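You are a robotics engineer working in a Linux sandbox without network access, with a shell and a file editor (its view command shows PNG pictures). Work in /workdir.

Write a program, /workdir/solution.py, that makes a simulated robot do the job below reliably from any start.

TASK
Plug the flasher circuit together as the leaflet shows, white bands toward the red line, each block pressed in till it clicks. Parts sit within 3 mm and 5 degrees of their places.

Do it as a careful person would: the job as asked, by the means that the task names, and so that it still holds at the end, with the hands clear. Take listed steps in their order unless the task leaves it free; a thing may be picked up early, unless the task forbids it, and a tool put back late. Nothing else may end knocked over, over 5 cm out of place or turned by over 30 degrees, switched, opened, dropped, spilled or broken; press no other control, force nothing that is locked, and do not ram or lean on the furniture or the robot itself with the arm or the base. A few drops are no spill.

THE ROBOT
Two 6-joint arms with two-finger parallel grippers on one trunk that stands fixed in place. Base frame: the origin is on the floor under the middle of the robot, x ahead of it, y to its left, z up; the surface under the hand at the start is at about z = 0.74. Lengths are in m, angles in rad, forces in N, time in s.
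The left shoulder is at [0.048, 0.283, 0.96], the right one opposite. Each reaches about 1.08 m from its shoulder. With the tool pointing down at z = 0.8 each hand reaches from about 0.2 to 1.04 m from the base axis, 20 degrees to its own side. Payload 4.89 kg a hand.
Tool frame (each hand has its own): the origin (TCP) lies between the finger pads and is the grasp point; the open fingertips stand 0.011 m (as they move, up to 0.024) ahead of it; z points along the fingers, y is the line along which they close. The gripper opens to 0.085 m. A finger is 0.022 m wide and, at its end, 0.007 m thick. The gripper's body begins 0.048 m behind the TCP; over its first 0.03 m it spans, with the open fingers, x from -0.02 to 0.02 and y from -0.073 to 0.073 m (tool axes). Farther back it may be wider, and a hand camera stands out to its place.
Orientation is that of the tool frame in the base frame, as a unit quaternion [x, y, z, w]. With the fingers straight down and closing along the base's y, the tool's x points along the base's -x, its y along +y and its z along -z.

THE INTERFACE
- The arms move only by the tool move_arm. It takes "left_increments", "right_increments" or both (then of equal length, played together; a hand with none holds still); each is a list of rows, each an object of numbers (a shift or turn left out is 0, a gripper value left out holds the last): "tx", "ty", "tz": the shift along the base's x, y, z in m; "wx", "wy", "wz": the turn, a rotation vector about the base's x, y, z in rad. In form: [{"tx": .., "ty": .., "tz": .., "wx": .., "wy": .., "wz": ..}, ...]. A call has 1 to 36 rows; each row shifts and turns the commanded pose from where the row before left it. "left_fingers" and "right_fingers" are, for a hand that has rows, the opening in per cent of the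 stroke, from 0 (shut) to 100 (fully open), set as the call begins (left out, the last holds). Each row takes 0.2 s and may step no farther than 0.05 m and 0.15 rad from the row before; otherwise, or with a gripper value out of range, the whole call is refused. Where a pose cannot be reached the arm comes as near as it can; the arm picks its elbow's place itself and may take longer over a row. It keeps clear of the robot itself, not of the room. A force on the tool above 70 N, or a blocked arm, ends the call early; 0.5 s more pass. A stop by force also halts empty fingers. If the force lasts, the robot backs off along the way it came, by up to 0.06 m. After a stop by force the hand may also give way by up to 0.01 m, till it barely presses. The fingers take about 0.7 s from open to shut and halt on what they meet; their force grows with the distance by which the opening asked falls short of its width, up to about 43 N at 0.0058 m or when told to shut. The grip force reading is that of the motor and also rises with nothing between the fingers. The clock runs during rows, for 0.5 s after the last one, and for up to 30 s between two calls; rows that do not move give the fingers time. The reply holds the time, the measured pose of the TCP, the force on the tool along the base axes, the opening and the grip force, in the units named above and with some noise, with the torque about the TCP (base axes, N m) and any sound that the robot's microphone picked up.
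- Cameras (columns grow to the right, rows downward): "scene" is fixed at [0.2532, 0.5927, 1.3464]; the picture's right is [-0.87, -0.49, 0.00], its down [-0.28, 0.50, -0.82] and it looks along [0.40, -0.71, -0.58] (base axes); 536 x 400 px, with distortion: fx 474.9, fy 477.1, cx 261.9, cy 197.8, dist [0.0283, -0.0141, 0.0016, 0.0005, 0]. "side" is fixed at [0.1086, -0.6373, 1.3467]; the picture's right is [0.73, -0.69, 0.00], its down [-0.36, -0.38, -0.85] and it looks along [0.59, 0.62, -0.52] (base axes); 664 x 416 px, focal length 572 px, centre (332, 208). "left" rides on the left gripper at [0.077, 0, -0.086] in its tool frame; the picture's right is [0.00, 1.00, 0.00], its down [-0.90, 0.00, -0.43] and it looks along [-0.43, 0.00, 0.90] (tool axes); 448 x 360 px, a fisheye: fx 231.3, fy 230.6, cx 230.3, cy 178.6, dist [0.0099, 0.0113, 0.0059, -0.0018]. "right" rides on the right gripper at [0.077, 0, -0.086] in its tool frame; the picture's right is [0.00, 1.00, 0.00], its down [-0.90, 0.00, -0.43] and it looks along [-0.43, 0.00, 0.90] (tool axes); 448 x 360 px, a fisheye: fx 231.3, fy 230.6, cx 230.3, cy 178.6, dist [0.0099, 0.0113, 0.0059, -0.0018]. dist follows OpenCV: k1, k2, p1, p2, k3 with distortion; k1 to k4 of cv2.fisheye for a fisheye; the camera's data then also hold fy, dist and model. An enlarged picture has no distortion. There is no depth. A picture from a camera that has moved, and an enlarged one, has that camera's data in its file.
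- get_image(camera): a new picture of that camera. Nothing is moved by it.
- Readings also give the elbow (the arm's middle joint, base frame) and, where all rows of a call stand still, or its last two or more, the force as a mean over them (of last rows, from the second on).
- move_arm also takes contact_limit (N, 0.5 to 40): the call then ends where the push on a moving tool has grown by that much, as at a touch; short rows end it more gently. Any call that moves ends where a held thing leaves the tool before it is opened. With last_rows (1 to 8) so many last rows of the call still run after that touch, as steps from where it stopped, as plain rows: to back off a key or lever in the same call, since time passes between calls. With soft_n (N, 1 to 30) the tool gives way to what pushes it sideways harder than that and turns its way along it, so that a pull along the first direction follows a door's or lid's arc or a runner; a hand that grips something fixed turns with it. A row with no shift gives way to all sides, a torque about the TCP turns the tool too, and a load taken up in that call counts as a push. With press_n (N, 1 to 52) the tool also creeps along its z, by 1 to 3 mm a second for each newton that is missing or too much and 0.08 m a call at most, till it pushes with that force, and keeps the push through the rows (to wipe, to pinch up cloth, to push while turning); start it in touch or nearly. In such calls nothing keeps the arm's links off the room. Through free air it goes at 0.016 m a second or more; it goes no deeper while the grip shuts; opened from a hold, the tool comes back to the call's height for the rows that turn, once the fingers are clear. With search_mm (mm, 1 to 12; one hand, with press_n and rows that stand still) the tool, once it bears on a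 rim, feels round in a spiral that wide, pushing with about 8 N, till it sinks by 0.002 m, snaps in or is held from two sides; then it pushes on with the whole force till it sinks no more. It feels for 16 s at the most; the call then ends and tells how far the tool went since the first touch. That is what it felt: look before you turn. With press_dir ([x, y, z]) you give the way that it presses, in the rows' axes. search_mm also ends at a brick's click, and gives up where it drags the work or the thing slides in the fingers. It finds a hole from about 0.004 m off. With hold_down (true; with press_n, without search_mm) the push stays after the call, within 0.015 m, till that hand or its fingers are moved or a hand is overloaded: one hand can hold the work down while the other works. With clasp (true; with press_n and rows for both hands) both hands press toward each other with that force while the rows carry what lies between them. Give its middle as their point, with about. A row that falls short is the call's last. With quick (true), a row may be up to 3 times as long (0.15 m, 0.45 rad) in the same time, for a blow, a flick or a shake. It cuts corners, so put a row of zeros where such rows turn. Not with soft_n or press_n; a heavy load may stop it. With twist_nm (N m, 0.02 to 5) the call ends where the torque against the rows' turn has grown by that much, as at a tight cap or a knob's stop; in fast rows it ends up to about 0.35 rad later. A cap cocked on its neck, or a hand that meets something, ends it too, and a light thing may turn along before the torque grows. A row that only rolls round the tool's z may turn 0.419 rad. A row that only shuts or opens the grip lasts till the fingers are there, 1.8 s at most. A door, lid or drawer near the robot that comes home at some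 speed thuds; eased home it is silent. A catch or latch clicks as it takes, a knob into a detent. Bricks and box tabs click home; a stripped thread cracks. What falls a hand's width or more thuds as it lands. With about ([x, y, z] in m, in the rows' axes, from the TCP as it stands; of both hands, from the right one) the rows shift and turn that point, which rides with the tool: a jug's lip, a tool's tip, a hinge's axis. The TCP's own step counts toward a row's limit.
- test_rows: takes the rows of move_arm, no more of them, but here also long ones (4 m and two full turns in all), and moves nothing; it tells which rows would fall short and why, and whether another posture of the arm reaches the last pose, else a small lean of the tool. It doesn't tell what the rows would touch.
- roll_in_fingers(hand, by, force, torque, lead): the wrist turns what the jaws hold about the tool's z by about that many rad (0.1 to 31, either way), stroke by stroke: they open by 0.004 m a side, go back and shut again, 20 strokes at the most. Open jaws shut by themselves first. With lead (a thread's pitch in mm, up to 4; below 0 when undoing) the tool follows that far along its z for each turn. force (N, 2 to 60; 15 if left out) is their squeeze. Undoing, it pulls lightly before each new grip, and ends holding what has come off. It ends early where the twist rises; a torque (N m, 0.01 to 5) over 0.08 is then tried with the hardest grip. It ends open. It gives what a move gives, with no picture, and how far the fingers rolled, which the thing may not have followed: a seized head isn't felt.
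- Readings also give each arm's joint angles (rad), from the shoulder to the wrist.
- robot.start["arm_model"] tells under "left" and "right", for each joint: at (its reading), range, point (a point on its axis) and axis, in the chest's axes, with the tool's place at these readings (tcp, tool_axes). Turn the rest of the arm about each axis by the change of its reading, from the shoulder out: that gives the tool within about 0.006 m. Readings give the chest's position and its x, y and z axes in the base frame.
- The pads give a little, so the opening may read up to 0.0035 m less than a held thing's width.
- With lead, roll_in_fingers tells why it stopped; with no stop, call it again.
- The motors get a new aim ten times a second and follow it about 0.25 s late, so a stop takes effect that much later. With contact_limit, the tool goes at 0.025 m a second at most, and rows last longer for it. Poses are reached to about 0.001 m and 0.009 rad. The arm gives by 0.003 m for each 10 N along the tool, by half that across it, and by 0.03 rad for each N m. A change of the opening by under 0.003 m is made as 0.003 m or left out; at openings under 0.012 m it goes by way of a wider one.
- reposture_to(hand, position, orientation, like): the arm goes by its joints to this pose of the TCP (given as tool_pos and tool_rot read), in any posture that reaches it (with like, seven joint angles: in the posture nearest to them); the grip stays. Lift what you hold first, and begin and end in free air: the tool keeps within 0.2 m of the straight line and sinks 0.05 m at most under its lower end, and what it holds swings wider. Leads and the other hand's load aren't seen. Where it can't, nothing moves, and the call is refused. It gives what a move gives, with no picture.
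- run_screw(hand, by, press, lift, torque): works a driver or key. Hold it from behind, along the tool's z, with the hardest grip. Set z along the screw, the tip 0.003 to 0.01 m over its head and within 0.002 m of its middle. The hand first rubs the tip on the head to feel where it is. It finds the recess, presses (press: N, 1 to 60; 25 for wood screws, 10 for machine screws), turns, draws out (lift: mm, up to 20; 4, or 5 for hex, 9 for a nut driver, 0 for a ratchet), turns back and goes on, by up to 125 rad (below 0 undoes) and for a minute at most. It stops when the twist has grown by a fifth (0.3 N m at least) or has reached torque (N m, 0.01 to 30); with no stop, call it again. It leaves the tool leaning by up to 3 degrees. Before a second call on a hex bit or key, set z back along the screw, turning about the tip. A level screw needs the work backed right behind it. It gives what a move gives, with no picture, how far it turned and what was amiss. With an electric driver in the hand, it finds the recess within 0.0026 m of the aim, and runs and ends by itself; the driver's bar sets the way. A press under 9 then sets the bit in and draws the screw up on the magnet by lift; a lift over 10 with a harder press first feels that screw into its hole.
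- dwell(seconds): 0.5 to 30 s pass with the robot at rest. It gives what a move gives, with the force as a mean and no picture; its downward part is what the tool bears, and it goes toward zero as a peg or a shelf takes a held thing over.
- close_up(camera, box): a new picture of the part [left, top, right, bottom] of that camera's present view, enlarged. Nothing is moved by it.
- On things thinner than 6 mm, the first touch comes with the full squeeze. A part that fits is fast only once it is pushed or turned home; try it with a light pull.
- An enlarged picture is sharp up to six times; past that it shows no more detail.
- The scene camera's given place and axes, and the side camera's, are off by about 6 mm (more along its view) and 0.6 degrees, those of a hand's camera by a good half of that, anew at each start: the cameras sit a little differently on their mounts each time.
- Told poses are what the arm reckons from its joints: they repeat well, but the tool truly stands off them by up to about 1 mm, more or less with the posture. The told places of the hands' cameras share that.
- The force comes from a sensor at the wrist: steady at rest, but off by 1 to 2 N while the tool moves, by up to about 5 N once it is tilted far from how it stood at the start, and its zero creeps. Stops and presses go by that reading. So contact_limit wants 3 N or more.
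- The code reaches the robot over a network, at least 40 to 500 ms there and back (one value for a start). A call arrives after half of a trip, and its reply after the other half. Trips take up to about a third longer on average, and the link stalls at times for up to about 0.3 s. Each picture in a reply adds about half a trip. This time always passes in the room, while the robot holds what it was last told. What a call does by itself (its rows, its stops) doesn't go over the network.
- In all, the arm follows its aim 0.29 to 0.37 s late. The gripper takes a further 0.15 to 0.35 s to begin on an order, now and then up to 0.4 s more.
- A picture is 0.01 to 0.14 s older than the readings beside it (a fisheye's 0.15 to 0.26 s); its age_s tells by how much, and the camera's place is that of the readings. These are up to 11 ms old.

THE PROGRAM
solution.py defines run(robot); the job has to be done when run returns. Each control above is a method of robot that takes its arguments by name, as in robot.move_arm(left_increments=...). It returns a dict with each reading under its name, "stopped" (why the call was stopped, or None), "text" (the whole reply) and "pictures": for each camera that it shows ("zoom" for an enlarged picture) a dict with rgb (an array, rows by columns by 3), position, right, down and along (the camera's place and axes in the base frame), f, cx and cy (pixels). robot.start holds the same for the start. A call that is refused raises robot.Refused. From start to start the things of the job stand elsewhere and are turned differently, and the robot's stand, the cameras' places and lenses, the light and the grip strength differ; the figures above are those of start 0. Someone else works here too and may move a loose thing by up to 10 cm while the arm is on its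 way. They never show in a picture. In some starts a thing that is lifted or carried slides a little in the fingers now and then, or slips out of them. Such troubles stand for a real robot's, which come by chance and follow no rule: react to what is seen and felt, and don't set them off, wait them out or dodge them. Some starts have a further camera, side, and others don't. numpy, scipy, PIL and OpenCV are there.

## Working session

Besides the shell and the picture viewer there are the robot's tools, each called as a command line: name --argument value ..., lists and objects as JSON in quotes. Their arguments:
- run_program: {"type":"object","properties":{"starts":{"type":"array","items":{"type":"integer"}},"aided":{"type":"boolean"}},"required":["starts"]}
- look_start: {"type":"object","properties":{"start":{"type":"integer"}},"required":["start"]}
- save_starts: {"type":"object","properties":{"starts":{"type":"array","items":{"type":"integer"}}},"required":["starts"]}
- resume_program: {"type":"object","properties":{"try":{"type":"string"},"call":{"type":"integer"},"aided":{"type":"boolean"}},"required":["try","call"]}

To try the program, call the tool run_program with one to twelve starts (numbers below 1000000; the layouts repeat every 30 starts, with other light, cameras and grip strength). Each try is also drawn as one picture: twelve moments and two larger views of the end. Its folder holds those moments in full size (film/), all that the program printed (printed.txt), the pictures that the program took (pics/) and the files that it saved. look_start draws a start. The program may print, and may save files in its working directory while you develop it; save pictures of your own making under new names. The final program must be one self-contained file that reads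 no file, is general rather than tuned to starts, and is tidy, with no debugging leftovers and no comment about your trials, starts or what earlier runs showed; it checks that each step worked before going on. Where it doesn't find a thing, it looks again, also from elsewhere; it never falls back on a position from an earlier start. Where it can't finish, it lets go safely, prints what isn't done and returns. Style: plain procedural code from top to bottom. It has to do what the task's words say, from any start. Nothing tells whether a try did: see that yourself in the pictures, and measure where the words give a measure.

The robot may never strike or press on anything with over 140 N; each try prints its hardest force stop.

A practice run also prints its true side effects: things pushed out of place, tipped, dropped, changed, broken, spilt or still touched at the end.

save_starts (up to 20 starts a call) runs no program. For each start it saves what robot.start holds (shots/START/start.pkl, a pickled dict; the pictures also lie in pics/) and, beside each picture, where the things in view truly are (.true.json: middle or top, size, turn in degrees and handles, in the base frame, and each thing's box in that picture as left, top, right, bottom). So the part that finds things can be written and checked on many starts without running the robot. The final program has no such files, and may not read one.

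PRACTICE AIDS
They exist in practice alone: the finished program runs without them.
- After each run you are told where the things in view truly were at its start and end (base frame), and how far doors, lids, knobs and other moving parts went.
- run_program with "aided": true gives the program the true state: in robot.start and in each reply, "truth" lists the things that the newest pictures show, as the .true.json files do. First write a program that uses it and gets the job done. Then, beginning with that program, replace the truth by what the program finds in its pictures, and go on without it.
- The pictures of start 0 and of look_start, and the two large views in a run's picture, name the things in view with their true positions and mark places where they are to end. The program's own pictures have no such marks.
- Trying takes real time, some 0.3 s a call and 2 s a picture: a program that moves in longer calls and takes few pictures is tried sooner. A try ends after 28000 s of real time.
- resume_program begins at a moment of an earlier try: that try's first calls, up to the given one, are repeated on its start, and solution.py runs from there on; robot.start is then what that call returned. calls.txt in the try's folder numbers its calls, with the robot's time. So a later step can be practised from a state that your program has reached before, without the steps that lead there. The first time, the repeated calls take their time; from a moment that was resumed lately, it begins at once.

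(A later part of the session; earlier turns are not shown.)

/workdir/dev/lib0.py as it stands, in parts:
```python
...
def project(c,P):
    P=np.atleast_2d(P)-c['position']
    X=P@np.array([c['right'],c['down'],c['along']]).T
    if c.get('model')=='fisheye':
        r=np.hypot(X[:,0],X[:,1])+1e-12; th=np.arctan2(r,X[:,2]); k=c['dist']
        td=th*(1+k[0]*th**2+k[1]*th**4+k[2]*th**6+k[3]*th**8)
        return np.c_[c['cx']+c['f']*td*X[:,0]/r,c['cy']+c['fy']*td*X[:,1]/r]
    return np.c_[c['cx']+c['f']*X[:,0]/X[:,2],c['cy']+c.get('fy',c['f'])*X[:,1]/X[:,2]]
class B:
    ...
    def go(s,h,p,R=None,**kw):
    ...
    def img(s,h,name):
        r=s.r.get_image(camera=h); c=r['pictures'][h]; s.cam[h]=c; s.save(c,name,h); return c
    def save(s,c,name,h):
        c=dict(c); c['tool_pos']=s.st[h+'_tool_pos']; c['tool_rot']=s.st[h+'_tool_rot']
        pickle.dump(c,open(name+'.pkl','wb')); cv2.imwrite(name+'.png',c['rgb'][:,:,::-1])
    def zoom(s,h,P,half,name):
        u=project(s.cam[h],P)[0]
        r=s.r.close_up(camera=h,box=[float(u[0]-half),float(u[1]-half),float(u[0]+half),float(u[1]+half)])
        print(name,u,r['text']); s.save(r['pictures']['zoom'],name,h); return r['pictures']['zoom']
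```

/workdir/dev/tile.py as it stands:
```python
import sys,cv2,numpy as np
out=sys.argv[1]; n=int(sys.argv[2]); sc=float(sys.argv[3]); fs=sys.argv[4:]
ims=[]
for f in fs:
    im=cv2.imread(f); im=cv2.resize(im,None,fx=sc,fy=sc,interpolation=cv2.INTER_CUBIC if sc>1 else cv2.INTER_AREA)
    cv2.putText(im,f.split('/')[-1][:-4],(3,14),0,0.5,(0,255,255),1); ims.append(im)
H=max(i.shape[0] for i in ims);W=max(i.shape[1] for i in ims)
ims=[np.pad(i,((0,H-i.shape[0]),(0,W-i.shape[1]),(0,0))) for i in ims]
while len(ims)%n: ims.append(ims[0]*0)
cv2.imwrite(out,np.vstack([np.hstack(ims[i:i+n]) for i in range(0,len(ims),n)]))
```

run_program --starts '[0]' --aided true

```text
start 0: the program ran to its end; ended at 54 s after 52 calls; force stops 0; side effects: none; picture: runs/005_start0/film.png
truly, at the start (base frame, m): plug-in panel middle [0.674, 0.021, 0.759], turned -90.0 degrees; blue resistor block middle [0.523, 0.074, 0.749], turned 178.0 degrees; capacitor block middle [0.75, 0.201, 0.749], turned -102.0 degrees; lamp block middle [0.505, -0.04, 0.749], turned 4.0 degrees; transistor block middle [0.509, 0.193, 0.749], turned -139.0 degrees; yellow resistor block middle [0.816, 0.221, 0.749], turned -53.0 degrees; yellow resistor block middle [0.592, -0.148, 0.765], turned -73.0 degrees; transistor block middle [0.656, -0.362, 0.749], turned 108.0 degrees; lamp block middle [0.763, -0.158, 0.749], turned 16.0 degrees; capacitor block middle [0.763, -0.247, 0.749], turned 113.0 degrees; blue resistor block middle [0.536, -0.22, 0.749], turned -23.0 degrees; purple resistor block middle [0.612, -0.282, 0.765], turned -90.0 degrees; purple resistor block middle [0.682, 0.25, 0.765], turned -90.0 degrees; block holder middle [0.647, -0.23, 0.748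], turned -90.0 degrees; block holder middle [0.647, 0.25, 0.748], turned -90.0 degrees; solder spool middle [0.657, -0.615, 0.755], turned -90.0 degrees
truly, at the end (base frame, m): plug-in panel middle [0.674, 0.021, 0.759], turned -90.0 degrees; blue resistor block middle [0.523, 0.074, 0.749], turned 178.0 degrees; capacitor block middle [0.75, 0.201, 0.749], turned -102.0 degrees; lamp block middle [0.505, -0.04, 0.749], turned 4.0 degrees; transistor block middle [0.509, 0.193, 0.749], turned -139.0 degrees; yellow resistor block middle [0.816, 0.221, 0.749], turned -53.0 degrees; yellow resistor block middle [0.592, -0.148, 0.765], turned -73.0 degrees; transistor block middle [0.656, -0.362, 0.749], turned 108.0 degrees; lamp block middle [0.763, -0.158, 0.749], turned 16.0 degrees; capacitor block middle [0.763, -0.247, 0.749], turned 113.0 degrees; blue resistor block middle [0.536, -0.22, 0.749], turned -23.0 degrees; block holder middle [0.647, -0.23, 0.748], turned -90.0 degrees; purple resistor block middle [0.612, -0.282, 0.765], turned -90.0 degrees; purple resistor block middle [0.682, 0.25, 0.765], turned -90.0 degrees; block holder middle [0.647, 0.25, 0.748], turned -90.0 degrees; leaflet middle [0.916, -0.09, 0.873], turned -88.0 degrees
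2 [271.61386764 154.4811544 ] 3.37 times; it has an f, cx and cy of its own
P3 [187.38841514 222.5290787 ] 3.27 times; it has an f, cx and cy of its own
P4 [271.37038708 222.3375542 ] 3.27 times; it has an f, cx and cy of its own
left [0.523 0.074 0.839] [0.5233, 0.0733, 0.8396] [0.001, 1.0, -0.003, 0.002] [0.4, 0.0, 0.1] 0.0851 None
blue0 [231.07447398 171.91402303] 5.47 times; it has an f, cx and cy of its own
left [0.503 0.074 0.839] [0.5037, 0.0748, 0.839] [-0.001, 0.988, 0.002, -0.151] [0.9, -1.0, -0.5] 0.0851 None
blue1 [228.50299021 224.53152215] 5.25 times; it has an f, cx and cy of its own
left [0.523 0.074 0.899] [0.5223, 0.0739, 0.8995] [-0.002, 1.0, 0.001, 0.0] [0.2, 0.4, -0.5] 0.0851 None
left [ 0.505 -0.04   0.839] [0.505, -0.0404, 0.8378] [0.003, 1.0, -0.001, 0.001] [0.1, 0.6, -0.3] 0.0851 None
lamp0 [230.707292   173.49033262] 5.47 times; it has an f, cx and cy of its own
left [ 0.485 -0.04   0.839] [0.4848, -0.0399, 0.84] [0.0, 0.989, -0.002, -0.15] [0.9, -0.6, -0.6] 0.0851 None
lamp1 [229.89594635 224.82204513] 5.25 times; it has an f, cx and cy of its own
left [ 0.505 -0.04   0.899] [0.5048, -0.0403, 0.8992] [-0.002, 1.0, 0.002, -0.001] [-0.4, 0.3, -0.6] 0.0851 None
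left [0.509 0.193 0.839] [0.5092, 0.193, 0.8385] [-0.002, 1.0, 0.002, -0.002] [0.1, -0.3, -0.7] 0.0851 None
tr0 [229.67442356 173.27082678] 5.47 times; it has an f, cx and cy of its own
left [0.489 0.193 0.839] [0.4891, 0.1929, 0.8389] [0.002, 0.989, -0.002, -0.146] [1.0, -0.5, -0.5] 0.0851 None
tr1 [230.53992267 223.59244932] 5.26 times; it has an f, cx and cy of its own
left [0.509 0.193 0.899] [0.5093, 0.1933, 0.8991] [-0.002, 1.0, -0.002, -0.002] [0.0, 0.7, -0.5] 0.0851 None
left [0.75  0.201 0.839] [0.7499, 0.201, 0.8385] [0.003, 1.0, 0.0, 0.001] [0.4, 0.3, -0.1] 0.0851 None
cap0 [230.11164555 173.27118902] 5.48 times; it has an f, cx and cy of its own
left [0.73  0.201 0.839] [0.7301, 0.2007, 0.8402] [0.0, 0.989, 0.003, -0.15] [0.8, -0.6, -0.6] 0.0851 None
cap1 [229.75430949 224.28473082] 5.26 times; it has an f, cx and cy of its own
left [0.75  0.201 0.899] [0.7497, 0.201, 0.8984] [0.0, 1.0, 0.0, -0.002] [0.1, -0.1, -0.4] 0.0851 None
right [ 0.62 -0.2   0.86] [0.6199, -0.2006, 0.8594] [0.002, 1.0, -0.001, -0.001] [0.1, -0.5, 0.6] 0.0851 None
y0 [294.88024655 136.30945356] 4.27 times; it has an f, cx and cy of its own
y1 [138.43537476 159.81888603] 4.03 times; it has an f, cx and cy of its own
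y2 [199.63487262 190.91989309] 1.43 times; it has an f, cx and cy of its own
```

```bash
cd /workdir; P=runs/005_start0; python3 - <<'E'
import cv2,numpy as np
P='runs/005_start0'
ims=[cv2.imread(f'{P}/L{i}.png')[::-1,::-1] for i in range(8)]
a=np.vstack([np.hstack(ims[:4]),np.hstack(ims[4:])])
cv2.imwrite('v/a.png',np.clip(a*1.8,0,255).astype('u1'))
E
python3 dev/tile.py v/b.png 4 1 $P/{blue,lamp,tr,cap}0.png $P/{blue,lamp,tr,cap}1.png $P/y[012].png $P/tr.png;  python3 dev/tile.py v/c.png 3 1 $P/P*.png
```

```text
(no output)
```

View /workdir/v/a.png

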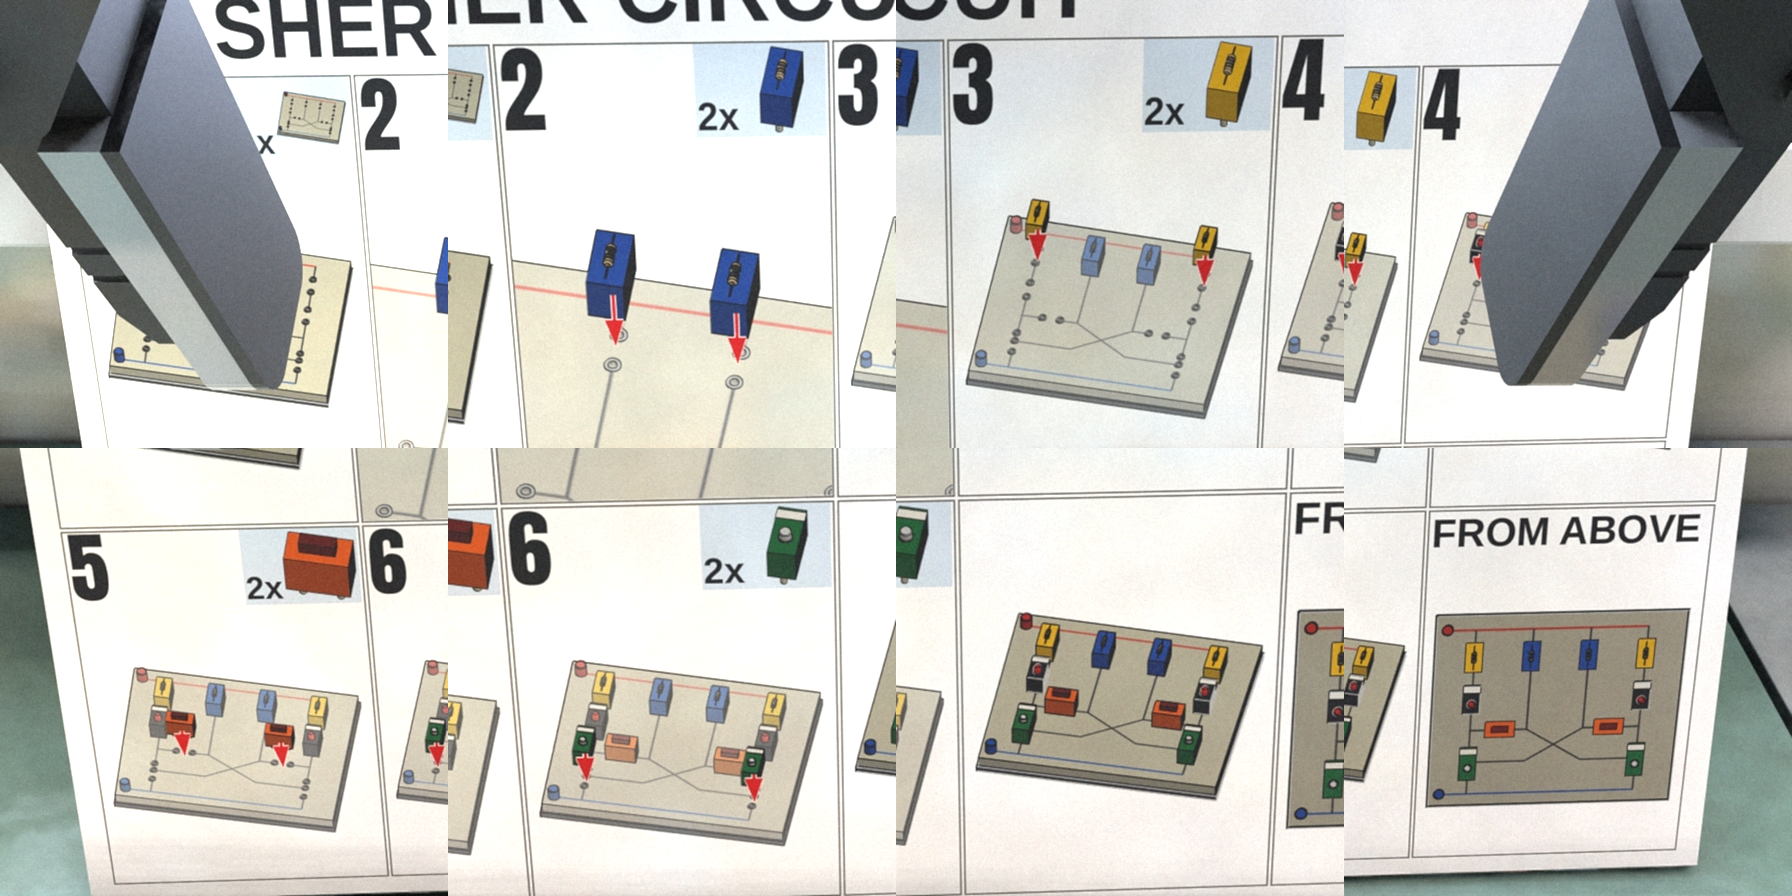

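View /workdir/v/b.png

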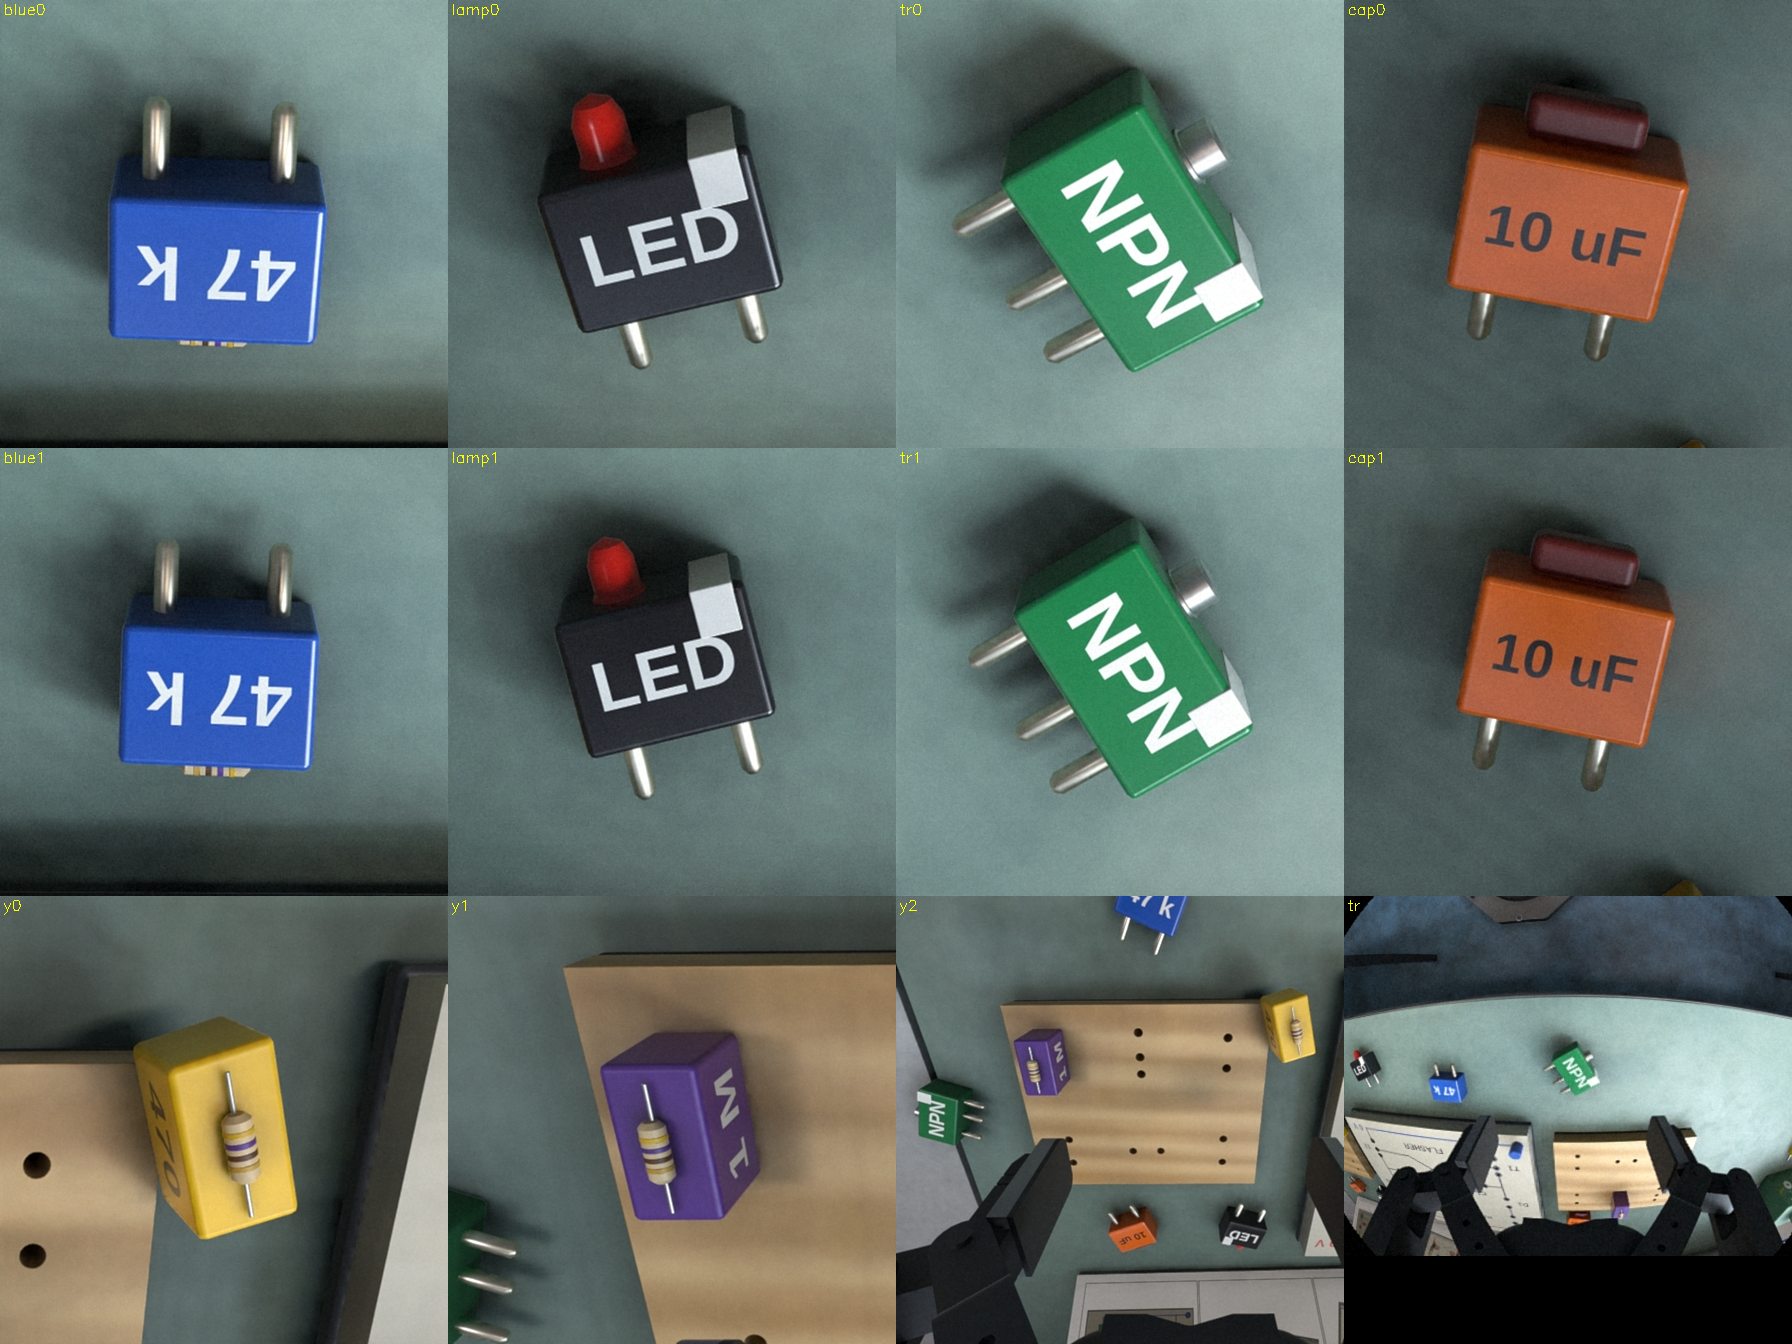

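View /workdir/v/c.png

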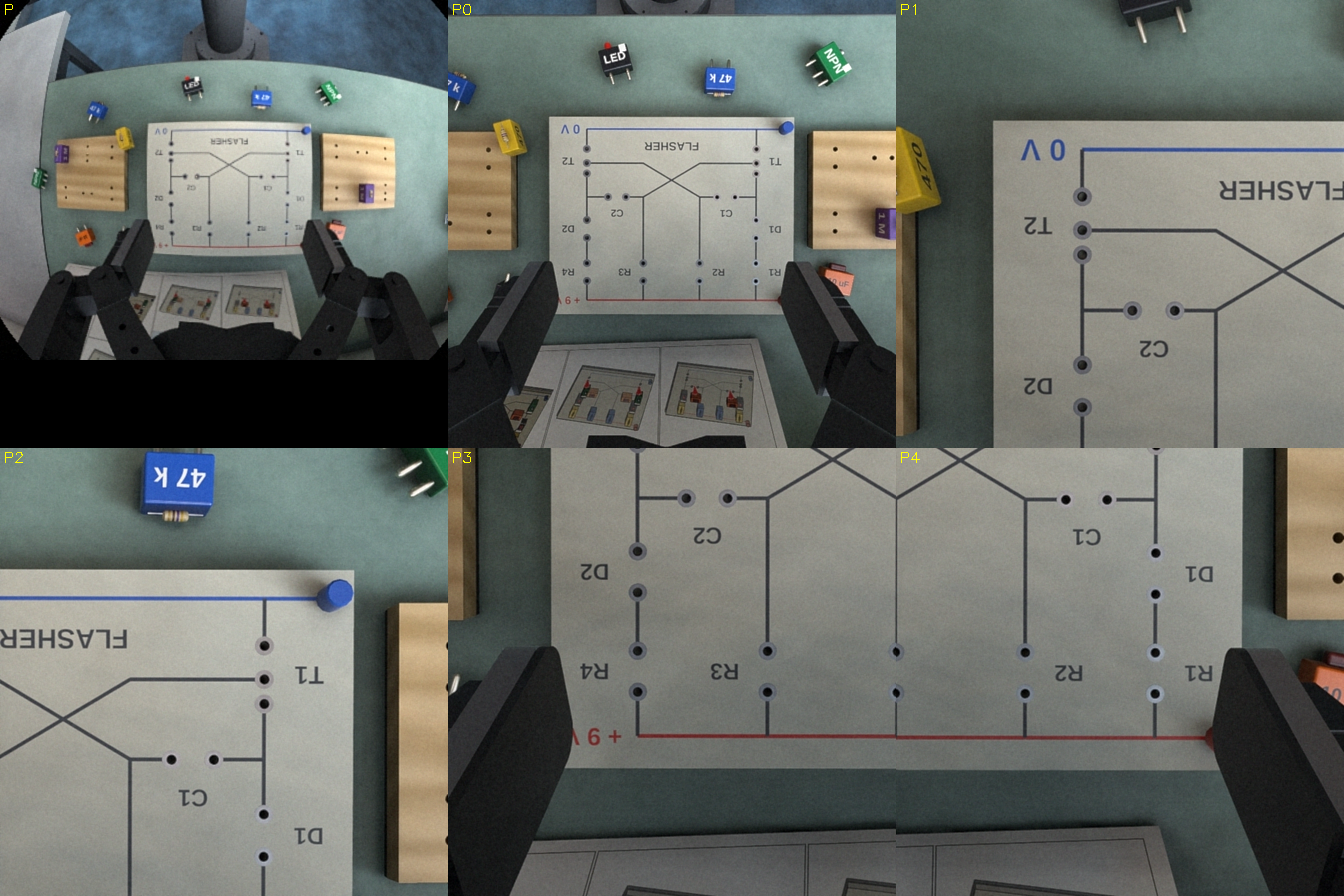

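```bash
cd /workdir; cat > dev/t1.py <<'E'
import pickle,glob,numpy as np,cv2,sys
sys.path.insert(0,'dev')
from lib0 import *
np.set_printoptions(precision=4,suppress=True,linewidth=150)
for n in ['P','P0','P1','blue','blue0','blueb','lamp','lampb','tr','cap','capb','L','y']:
    c=pickle.load(open(f'runs/005_start0/{n}.pkl','rb'))
    R=Rot.from_quat(c['tool_rot']).as_matrix()
    print(n,R.T@(c['position']-c['tool_pos']),R.T@c['right'],R.T@c['along'],c['f'],c['cx'],c['cy'])
for s in range(8):
    d=pickle.load(open(f'shots/{s}/start.pkl','rb'))
    for h in('left','right'):
        c=d['pictures'][h];R=Rot.from_quat(d[h+'_tool_rot']).as_matrix()
        print(s,h,R.T@(c['position']-d[h+'_tool_pos']),R.T@c['right'],R.T@c['along'],c['f'],c['fy'],c['cx'],c['cy'],c['dist'])
# orthophoto of the panel
z=0.762
out=np.zeros((1200,1500,3),'u1')
gx,gy=np.meshgrid(0.674+0.12-np.arange(1200)*2e-4,0.021+0.15-np.arange(1500)*2e-4,indexing='ij')
P=np.c_[gx.ravel(),gy.ravel(),np.full(gx.size,z)]
for n in ['P0','P1','P2','P3','P4']:
    c=pickle.load(open(f'runs/005_start0/{n}.pkl','rb'))
    u=project(c,P).reshape(1200,1500,2).astype('f4')
    im=cv2.remap(c['rgb'][:,:,::-1],u[...,0],u[...,1],cv2.INTER_CUBIC)
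    m=(u>2).all(-1)&(u<445).all(-1); out[m]=im[m]
cv2.imwrite('v/a.png',out)
E
python3 dev/t1.py
```

```text
P [ 0.0778  0.0003 -0.0852] [ 0.0007  1.     -0.0011] [-0.4297  0.0013  0.903 ] 231.3 230.3 178.6
P0 [ 0.0778  0.0004 -0.0852] [ 0.0007  1.     -0.0011] [-0.4296  0.0013  0.9031] 328.0 224.6 199.4
P1 [ 0.0778  0.0003 -0.0852] [ 0.0006  1.     -0.0011] [-0.4297  0.0013  0.903 ] 777.1 389.8 316.8
blue [ 0.0781  0.0001 -0.0851] [-0.0001  1.     -0.0027] [-0.4295  0.0024  0.9031] 231.3 230.3 178.6
blue0 [ 0.0781  0.0001 -0.0851] [-0.0001  1.     -0.0028] [-0.4293  0.0025  0.9032] 1264.5 219.2 261.9
blueb [ 0.0779  0.0003 -0.0846] [0.0013 1.     0.0006] [-0.4288 -0.      0.9034] 231.3 230.3 178.6
lamp [ 0.078  -0.0001 -0.085 ] [ 0.0011  1.     -0.0017] [-0.429   0.002   0.9034] 231.3 230.3 178.6
lampb [ 0.0777  0.     -0.0847] [ 0.002   1.     -0.0021] [-0.428   0.0026  0.9038] 231.3 230.3 178.6
tr [ 0.078   0.0001 -0.0846] [-0.0004  1.     -0.0008] [-0.4307  0.0006  0.9025] 231.3 230.3 178.6
cap [ 0.0782 -0.0001 -0.0851] [-0.      1.     -0.0013] [-0.4296  0.0012  0.903 ] 231.3 230.3 178.6
capb [ 0.0777 -0.0001 -0.0844] [ 0.0021  1.     -0.0008] [-0.4295  0.0016  0.903 ] 231.3 230.3 178.6
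L [ 0.075  -0.0008 -0.086 ] [-0.0003  1.     -0.0012] [-0.4293  0.0009  0.9031] 231.3 230.3 178.6
y [ 0.0752 -0.0008 -0.0864] [ 0.0011  1.     -0.0011] [-0.4294  0.0016  0.903 ] 231.3 230.3 178.6
0 left [ 0.0782  0.     -0.0849] [ 0.0009  1.     -0.001 ] [-0.4296  0.0013  0.903 ] 231.3 230.6 230.3 178.6 [ 0.0099  0.0113  0.0059 -0.0018]
0 right [ 0.0753 -0.0004 -0.0867] [-0.0009  1.     -0.0006] [-0.4299  0.0001  0.9028] 231.3 230.6 230.3 178.6 [ 0.0099  0.0113  0.0059 -0.0018]
1 left [ 0.076  -0.0015 -0.085 ] [ 0.0001  1.     -0.0009] [-0.4316  0.0009  0.9021] 231.3 230.6 230.3 178.6 [ 0.0099  0.0113  0.0059 -0.0018]
1 right [ 0.0771  0.0015 -0.0864] [ 0.0014  1.     -0.0011] [-0.4322  0.0016  0.9018] 231.3 230.6 230.3 178.6 [ 0.0099  0.0113  0.0059 -0.0018]
2 left [ 0.0758  0.0003 -0.0854] [-0.0004  1.      0.0004] [-0.4278 -0.0005  0.9038] 231.3 230.6 230.3 178.6 [ 0.0099  0.0113  0.0059 -0.0018]
2 right [ 0.0776  0.0004 -0.0864] [-0.0002  1.      0.0009] [-0.4269 -0.0009  0.9044] 231.3 230.6 230.3 178.6 [ 0.0099  0.0113  0.0059 -0.0018]
3 left [ 0.0781  0.0003 -0.0854] [0.0002 1.     0.0002] [-0.4314 -0.0001  0.9021] 231.3 230.6 230.3 178.6 [ 0.0099  0.0113  0.0059 -0.0018]
3 right [ 0.0759 -0.0004 -0.0861] [0.0006 1.     0.0002] [-0.4322  0.      0.9017] 231.3 230.6 230.3 178.6 [ 0.0099  0.0113  0.0059 -0.0018]
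4 left [ 0.0774 -0.0008 -0.085 ] [ 0.0013  1.     -0.0004] [-0.4308  0.0009  0.9024] 231.3 230.6 230.3 178.6 [ 0.0099  0.0113  0.0059 -0.0018]
4 right [ 0.076   0.0014 -0.0864] [ 0.0007  1.     -0.0002] [-0.4304  0.0005  0.9027] 231.3 230.6 230.3 178.6 [ 0.0099  0.0113  0.0059 -0.0018]
5 left [ 0.0774  0.0012 -0.0851] [-0.0004  1.     -0.    ] [-0.4289 -0.0002  0.9034] 231.3 230.6 230.3 178.6 [ 0.0099  0.0113  0.0059 -0.0018]
5 right [ 0.0762 -0.0014 -0.0867] [-0.0002  1.     -0.0005] [-0.4292  0.0004  0.9032] 231.3 230.6 230.3 178.6 [ 0.0099  0.0113  0.0059 -0.0018]
6 left [ 0.0779  0.0008 -0.0853] [-0.0004  1.     -0.0005] [-0.4284  0.0002  0.9036] 231.3 230.6 230.3 178.6 [ 0.0099  0.0113  0.0059 -0.0018]
6 right [ 0.0766 -0.0015 -0.0865] [-0.0023  1.     -0.0006] [-0.4291 -0.0004  0.9033] 231.3 230.6 230.3 178.6 [ 0.0099  0.0113  0.0059 -0.0018]
7 left [ 0.0759  0.0007 -0.0848] [-0.0009  1.     -0.0007] [-0.4311  0.0003  0.9022] 231.3 230.6 230.3 178.6 [ 0.0099  0.0113  0.0059 -0.0018]
7 right [ 0.0785 -0.     -0.0863] [-0.0007  1.     -0.0009] [-0.4305  0.0005  0.9026] 231.3 230.6 230.3 178.6 [ 0.0099  0.0113  0.0059 -0.0018]
```

View /workdir/v/a.png

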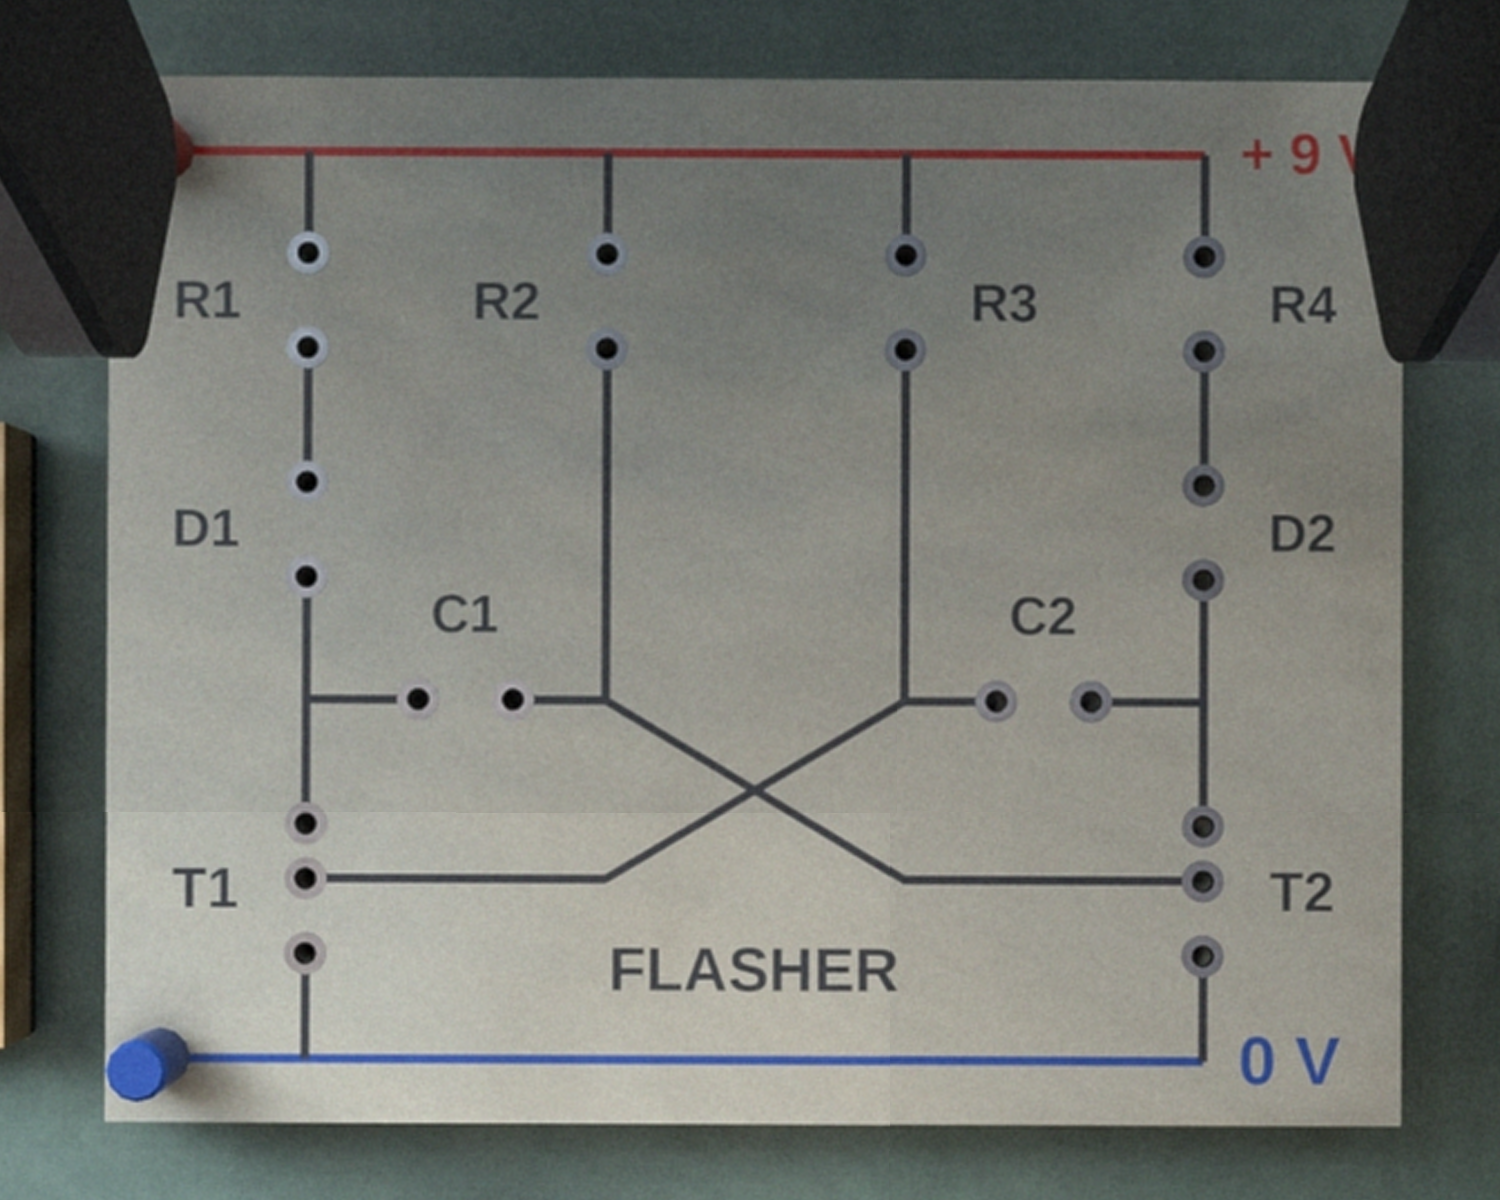

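```bash
cd /workdir; cat dev/lib0.py > solution.py; cat >> solution.py <<'E'
def run(robot):
    b=B(robot); s=np.sqrt(.5)
    def fing(h,w):
        r=robot.move_arm(**{h+'_increments':[{'tx':0.}],h+'_fingers':w/0.085*100}); b.st.update(r)
        print('fing',h,w,r['time'],r[h+'_gripper_width'],r[h+'_grip_force'],r['left_wrist_force'],r['right_wrist_force'],r['stopped'])
    def scene(n):
        for c in('scene','side'):
            r=robot.get_image(camera=c)['pictures'][c]; b.cam[c]=r
            u=project(r,H)[0]
            z=robot.close_up(camera=c,box=[float(u[0]-80),float(u[1]-100),float(u[0]+80),float(u[1]+60)])['pictures']['zoom']; b.save(z,n+c,'left')
    H=np.array([0.63,0.02,0.87])
    b.go('left',[0.5265,0.074,0.83],D); fing('left',0.045)
    b.img('left','pre'); b.zoom('left',[0.5265,0.074,0.75],45,'pre0')
    b.go('left',[0.5265,0.074,0.7675],D,contact_limit=6)
    fing('left',0)
    b.go('left',[0.5265,0.074,0.87],D)
    b.img('left','a'); b.zoom('left',[0.5265,0.074,0.852],50,'a0')
    zA=np.array([0,-s,-s]);xA=np.array([0,s,-s]); RA=np.c_[xA,np.cross(zA,xA),zA]
    zB=np.array([0,s,-s]);xB=np.array([-1,0,0.]); RB=np.c_[xB,np.cross(zB,xB),zB]
    b.go('left',H-zA*0.0185,RA); print(b.st['text'])
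    fing('right',0.03)
    b.go('right',H-zB*0.07,RB); print(b.st['text'])
    b.img('right','b'); b.zoom('right',H,45,'b0')
    b.img('left','c')
    b.go('right',H-zB*0.0165,RB,contact_limit=6); print(b.st['text'])
    b.img('right','d'); b.img('left','e'); scene('h')
    fing('right',0); fing('left',0.045)
    b.go('left',H-zA*0.075,RA)
    b.img('left','f'); b.zoom('left',H,45,'f0')
    b.img('right','g'); b.zoom('right',H,50,'g0')
    b.go('left',[0.6,0.25,0.95],D)
    S=np.array([0.734,-0.009,0.762])
    b.go('right',S+[0,0,0.012+0.0165+0.012+0.03],D)
    b.go('right',S+[0,0,0.012+0.0165+0.012+0.006],D)
    b.img('right','i'); b.zoom('right',S+[0,0,0.02],50,'i0'); b.zoom('right',S+[-0.02,0,0.0],100,'i1')
E
```

```text
(no output)
```

run_program --starts '[0]' --aided true

```text
start 0: the program ran to its end; ended at 45 s after 35 calls; force stops 0; side effects: flash timing a is still touched; picture: runs/006_start0/film.png
truly, at the start (base frame, m): plug-in panel middle [0.674, 0.021, 0.759], turned -90.0 degrees; blue resistor block middle [0.523, 0.074, 0.749], turned 178.0 degrees; capacitor block middle [0.75, 0.201, 0.749], turned -102.0 degrees; lamp block middle [0.505, -0.04, 0.749], turned 4.0 degrees; transistor block middle [0.509, 0.193, 0.749], turned -139.0 degrees; yellow resistor block middle [0.816, 0.221, 0.749], turned -53.0 degrees; yellow resistor block middle [0.592, -0.148, 0.765], turned -73.0 degrees; transistor block middle [0.656, -0.362, 0.749], turned 108.0 degrees; lamp block middle [0.763, -0.158, 0.749], turned 16.0 degrees; capacitor block middle [0.763, -0.247, 0.749], turned 113.0 degrees; blue resistor block middle [0.536, -0.22, 0.749], turned -23.0 degrees; purple resistor block middle [0.612, -0.282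, 0.765], turned -90.0 degrees; purple resistor block middle [0.682, 0.25, 0.765], turned -90.0 degrees; block holder middle [0.647, -0.23, 0.748], turned -90.0 degrees; block holder middle [0.647, 0.25, 0.748], turned -90.0 degrees; solder spool middle [0.657, -0.615, 0.755], turned -90.0 degrees
truly, at the end (base frame, m): plug-in panel middle [0.674, 0.021, 0.759], turned -90.0 degrees; blue resistor block middle [0.734, -0.009, 0.788], turned 90.0 degrees; capacitor block middle [0.75, 0.201, 0.749], turned -102.0 degrees; lamp block middle [0.505, -0.04, 0.749], turned 4.0 degrees; transistor block middle [0.509, 0.193, 0.749], turned -139.0 degrees; yellow resistor block middle [0.816, 0.221, 0.749], turned -53.0 degrees; yellow resistor block middle [0.592, -0.148, 0.765], turned -73.0 degrees; transistor block middle [0.656, -0.362, 0.749], turned 108.0 degrees; lamp block middle [0.763, -0.158, 0.749], turned 16.0 degrees; capacitor block middle [0.763, -0.247, 0.749], turned 113.0 degrees; blue resistor block middle [0.536, -0.22, 0.749], turned -23.0 degrees; leaflet middle [0.916, -0.09, 0.873], turned -88.0 degrees; purple resistor block middle [0.682, 0.25, 0.765], turned -90.0 degrees; block holder middle [0.647, 0.25, 0.748], turned -90.0 degrees; block holder middle [0.647, -0.23, 0.748], turned -90.0 degrees; purple resistor block middle [0.612, -0.282, 0.765], turned -90.0 degrees
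s: [0.138, 0.553, 0.0, 1.822, 2.517, 0.792, -1.374]
left_elbow: [0.28, 0.383, 1.3218]
right_tool_pos: [0.6294, -0.0298, 0.9202]
right_tool_rot: [-0.001, 0.925, 0.38, 0.0]
right_wrist_force: [0.3, -0.9, -0.8]
right_mean force: [0.88, -0.22, -0.79]
right_wrist_torque: [0.19, 0.08, 0.07]
right_gripper_width: 0.0296
right_grip_force: 0.1
right_joint angles: [0.147, 0.49, 0.0, 1.794, 2.428, 0.801, 0.202]
right_elbow: [0.2571, -0.3842, 1.335]
right joints allow a turn about the tool's z of: [2.793, -3.142]
chest position: [0.0, 0.0002, 0.96]
chest axes: [[1.0, 0.0, 0.0], [0.0, 1.0, 0.0], [0.0, 0.0, 1.0]]
b0 [230.71603612 179.48496051] 4.84 times; it has an f, cx and cy of its own
right [0.63   0.0083 0.8817] [0.6303, 0.0082, 0.881] [0.0, 0.924, 0.383, -0.003] [0.6, -2.5, -2.0] 0.0296 None
time: 26.6
left_tool_pos: [0.6305, 0.0341, 0.8826]
left_tool_rot: [0.652, 0.654, -0.271, 0.273]
left_wrist_force: [0.1, 1.6, -1.1]
left_wrist_torque: [-0.22, -0.01, 0.03]
left_gripper_width: 0.0319
left_grip_force: 42.8
left_joint angles: [0.138, 0.553, 0.0, 1.822, 2.517, 0.792, -1.374]
left_elbow: [0.28, 0.382, 1.3219]
right_tool_pos: [0.6303, 0.0082, 0.881]
right_tool_rot: [0.0, 0.924, 0.383, -0.003]
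right_wrist_force: [0.6, -2.5, -2.0]
right_wrist_torque: [0.48, 0.12, 0.1]
right_gripper_width: 0.0296
right_grip_force: 0.1
right_joint angles: [0.206, 0.597, 0.0, 1.766, 2.56, 0.803, 0.286]
right_elbow: [0.2919, -0.364, 1.3122]
right joints allow a turn about the tool's z of: [2.618, -3.316]
chest position: [0.0001, 0.0002, 0.96]
chest axes: [[1.0, 0.0, -0.0001], [0.0, 1.0, 0.0], [0.0001, 0.0, 1.0]]
fing right 0 30.8 0.0179 42.3 [-0.1, 1.2, -1.5] [0.9, -1.9, -1.6] None
fing left 0.045 32.3 0.0448 0.0 [0.1, 1.6, -0.9] [1.0, -2.4, -1.9] None
left [0.63  0.073 0.923] [0.6307, 0.0731, 0.9233] [0.655, 0.652, -0.271, 0.268] [-0.1, 1.2, -1.2] 0.0448 None
f0 [231.74124367 180.52653144] 4.83 times; it has an f, cx and cy of its own
g0 [230.88840472 221.32866972] 4.18 times; it has an f, cx and cy of its own
left [0.6  0.25 0.95] [0.5991, 0.2495, 0.9504] [0.003, 1.0, 0.001, 0.001] [-0.1, 0.0, -0.5] 0.0448 None
right [ 0.734  -0.009   0.8325] [0.7344, -0.0086, 0.8327] [-0.001, 1.0, 0.001, 0.001] [0.4, -0.4, -0.1] 0.0179 None
right [ 0.734  -0.009   0.8085] [0.7341, -0.0088, 0.8083] [-0.001, 1.0, 0.002, 0.001] [-0.3, 0.2, -0.7] 0.0179 None
i0 [230.2989233 211.9387922] 4.22 times; it has an f, cx and cy of its own
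i1 [230.21542721 167.21328535] 1.93 times; it has an f, cx and cy of its own
```

```bash
cd /workdir; P=runs/006_start0; python3 dev/tile.py v/a.png 4 1 $P/{pre,pre0,a,a0,b,b0,c,d,e,hscene,hside,f}.png;  python3 dev/tile.py v/b.png 3 1 $P/{f0,g,g0,i,i0,i1}.png; cat $P/calls.txt | head -12; head -8 $P/printed.txt
```

```text
1 2.8 s move_arm
2 4.5 s move_arm
3 4.7 s get_image
4 5.2 s close_up
5 8.8 s move_arm
6 11.0 s move_arm
7 12.9 s move_arm
8 13.2 s get_image
9 13.6 s close_up
10 17.7 s move_arm
11 19.3 s move_arm
12 22.2 s move_arm
left [0.5265 0.074  0.83  ] [0.5262, 0.0746, 0.83] [0.0, 1.0, 0.0, 0.0] [0.3, 0.2, 0.0] 0.0851 None
fing left 0.045 4.5 0.0452 0.1 [0.5, 0.2, -0.3] [0.0, 0.0, 0.7] None
pre0 [229.19597403 178.93032168] 4.83 times; it has an f, cx and cy of its own
left [0.5265 0.074  0.7675] [0.5257, 0.0735, 0.7675] [0.0, 1.0, 0.0, 0.0] [0.4, 0.0, 0.3] 0.0452 None
fing left 0 11.0 0.0319 43.0 [0.5, 0.2, 0.9] [-0.3, 0.4, 0.5] None
left [0.5265 0.074  0.87  ] [0.5266, 0.074, 0.8696] [0.0, 1.0, 0.0, 0.0] [-0.1, 0.1, -0.7] 0.0319 None
a0 [230.02987249 226.55760495] 4.14 times; it has an f, cx and cy of its own
left [0.63   0.0331 0.8831] [0.6305, 0.034, 0.8826] [0.652, 0.654, -0.271, 0.273] [-0.2, 1.8, -0.8] 0.0319 None
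```

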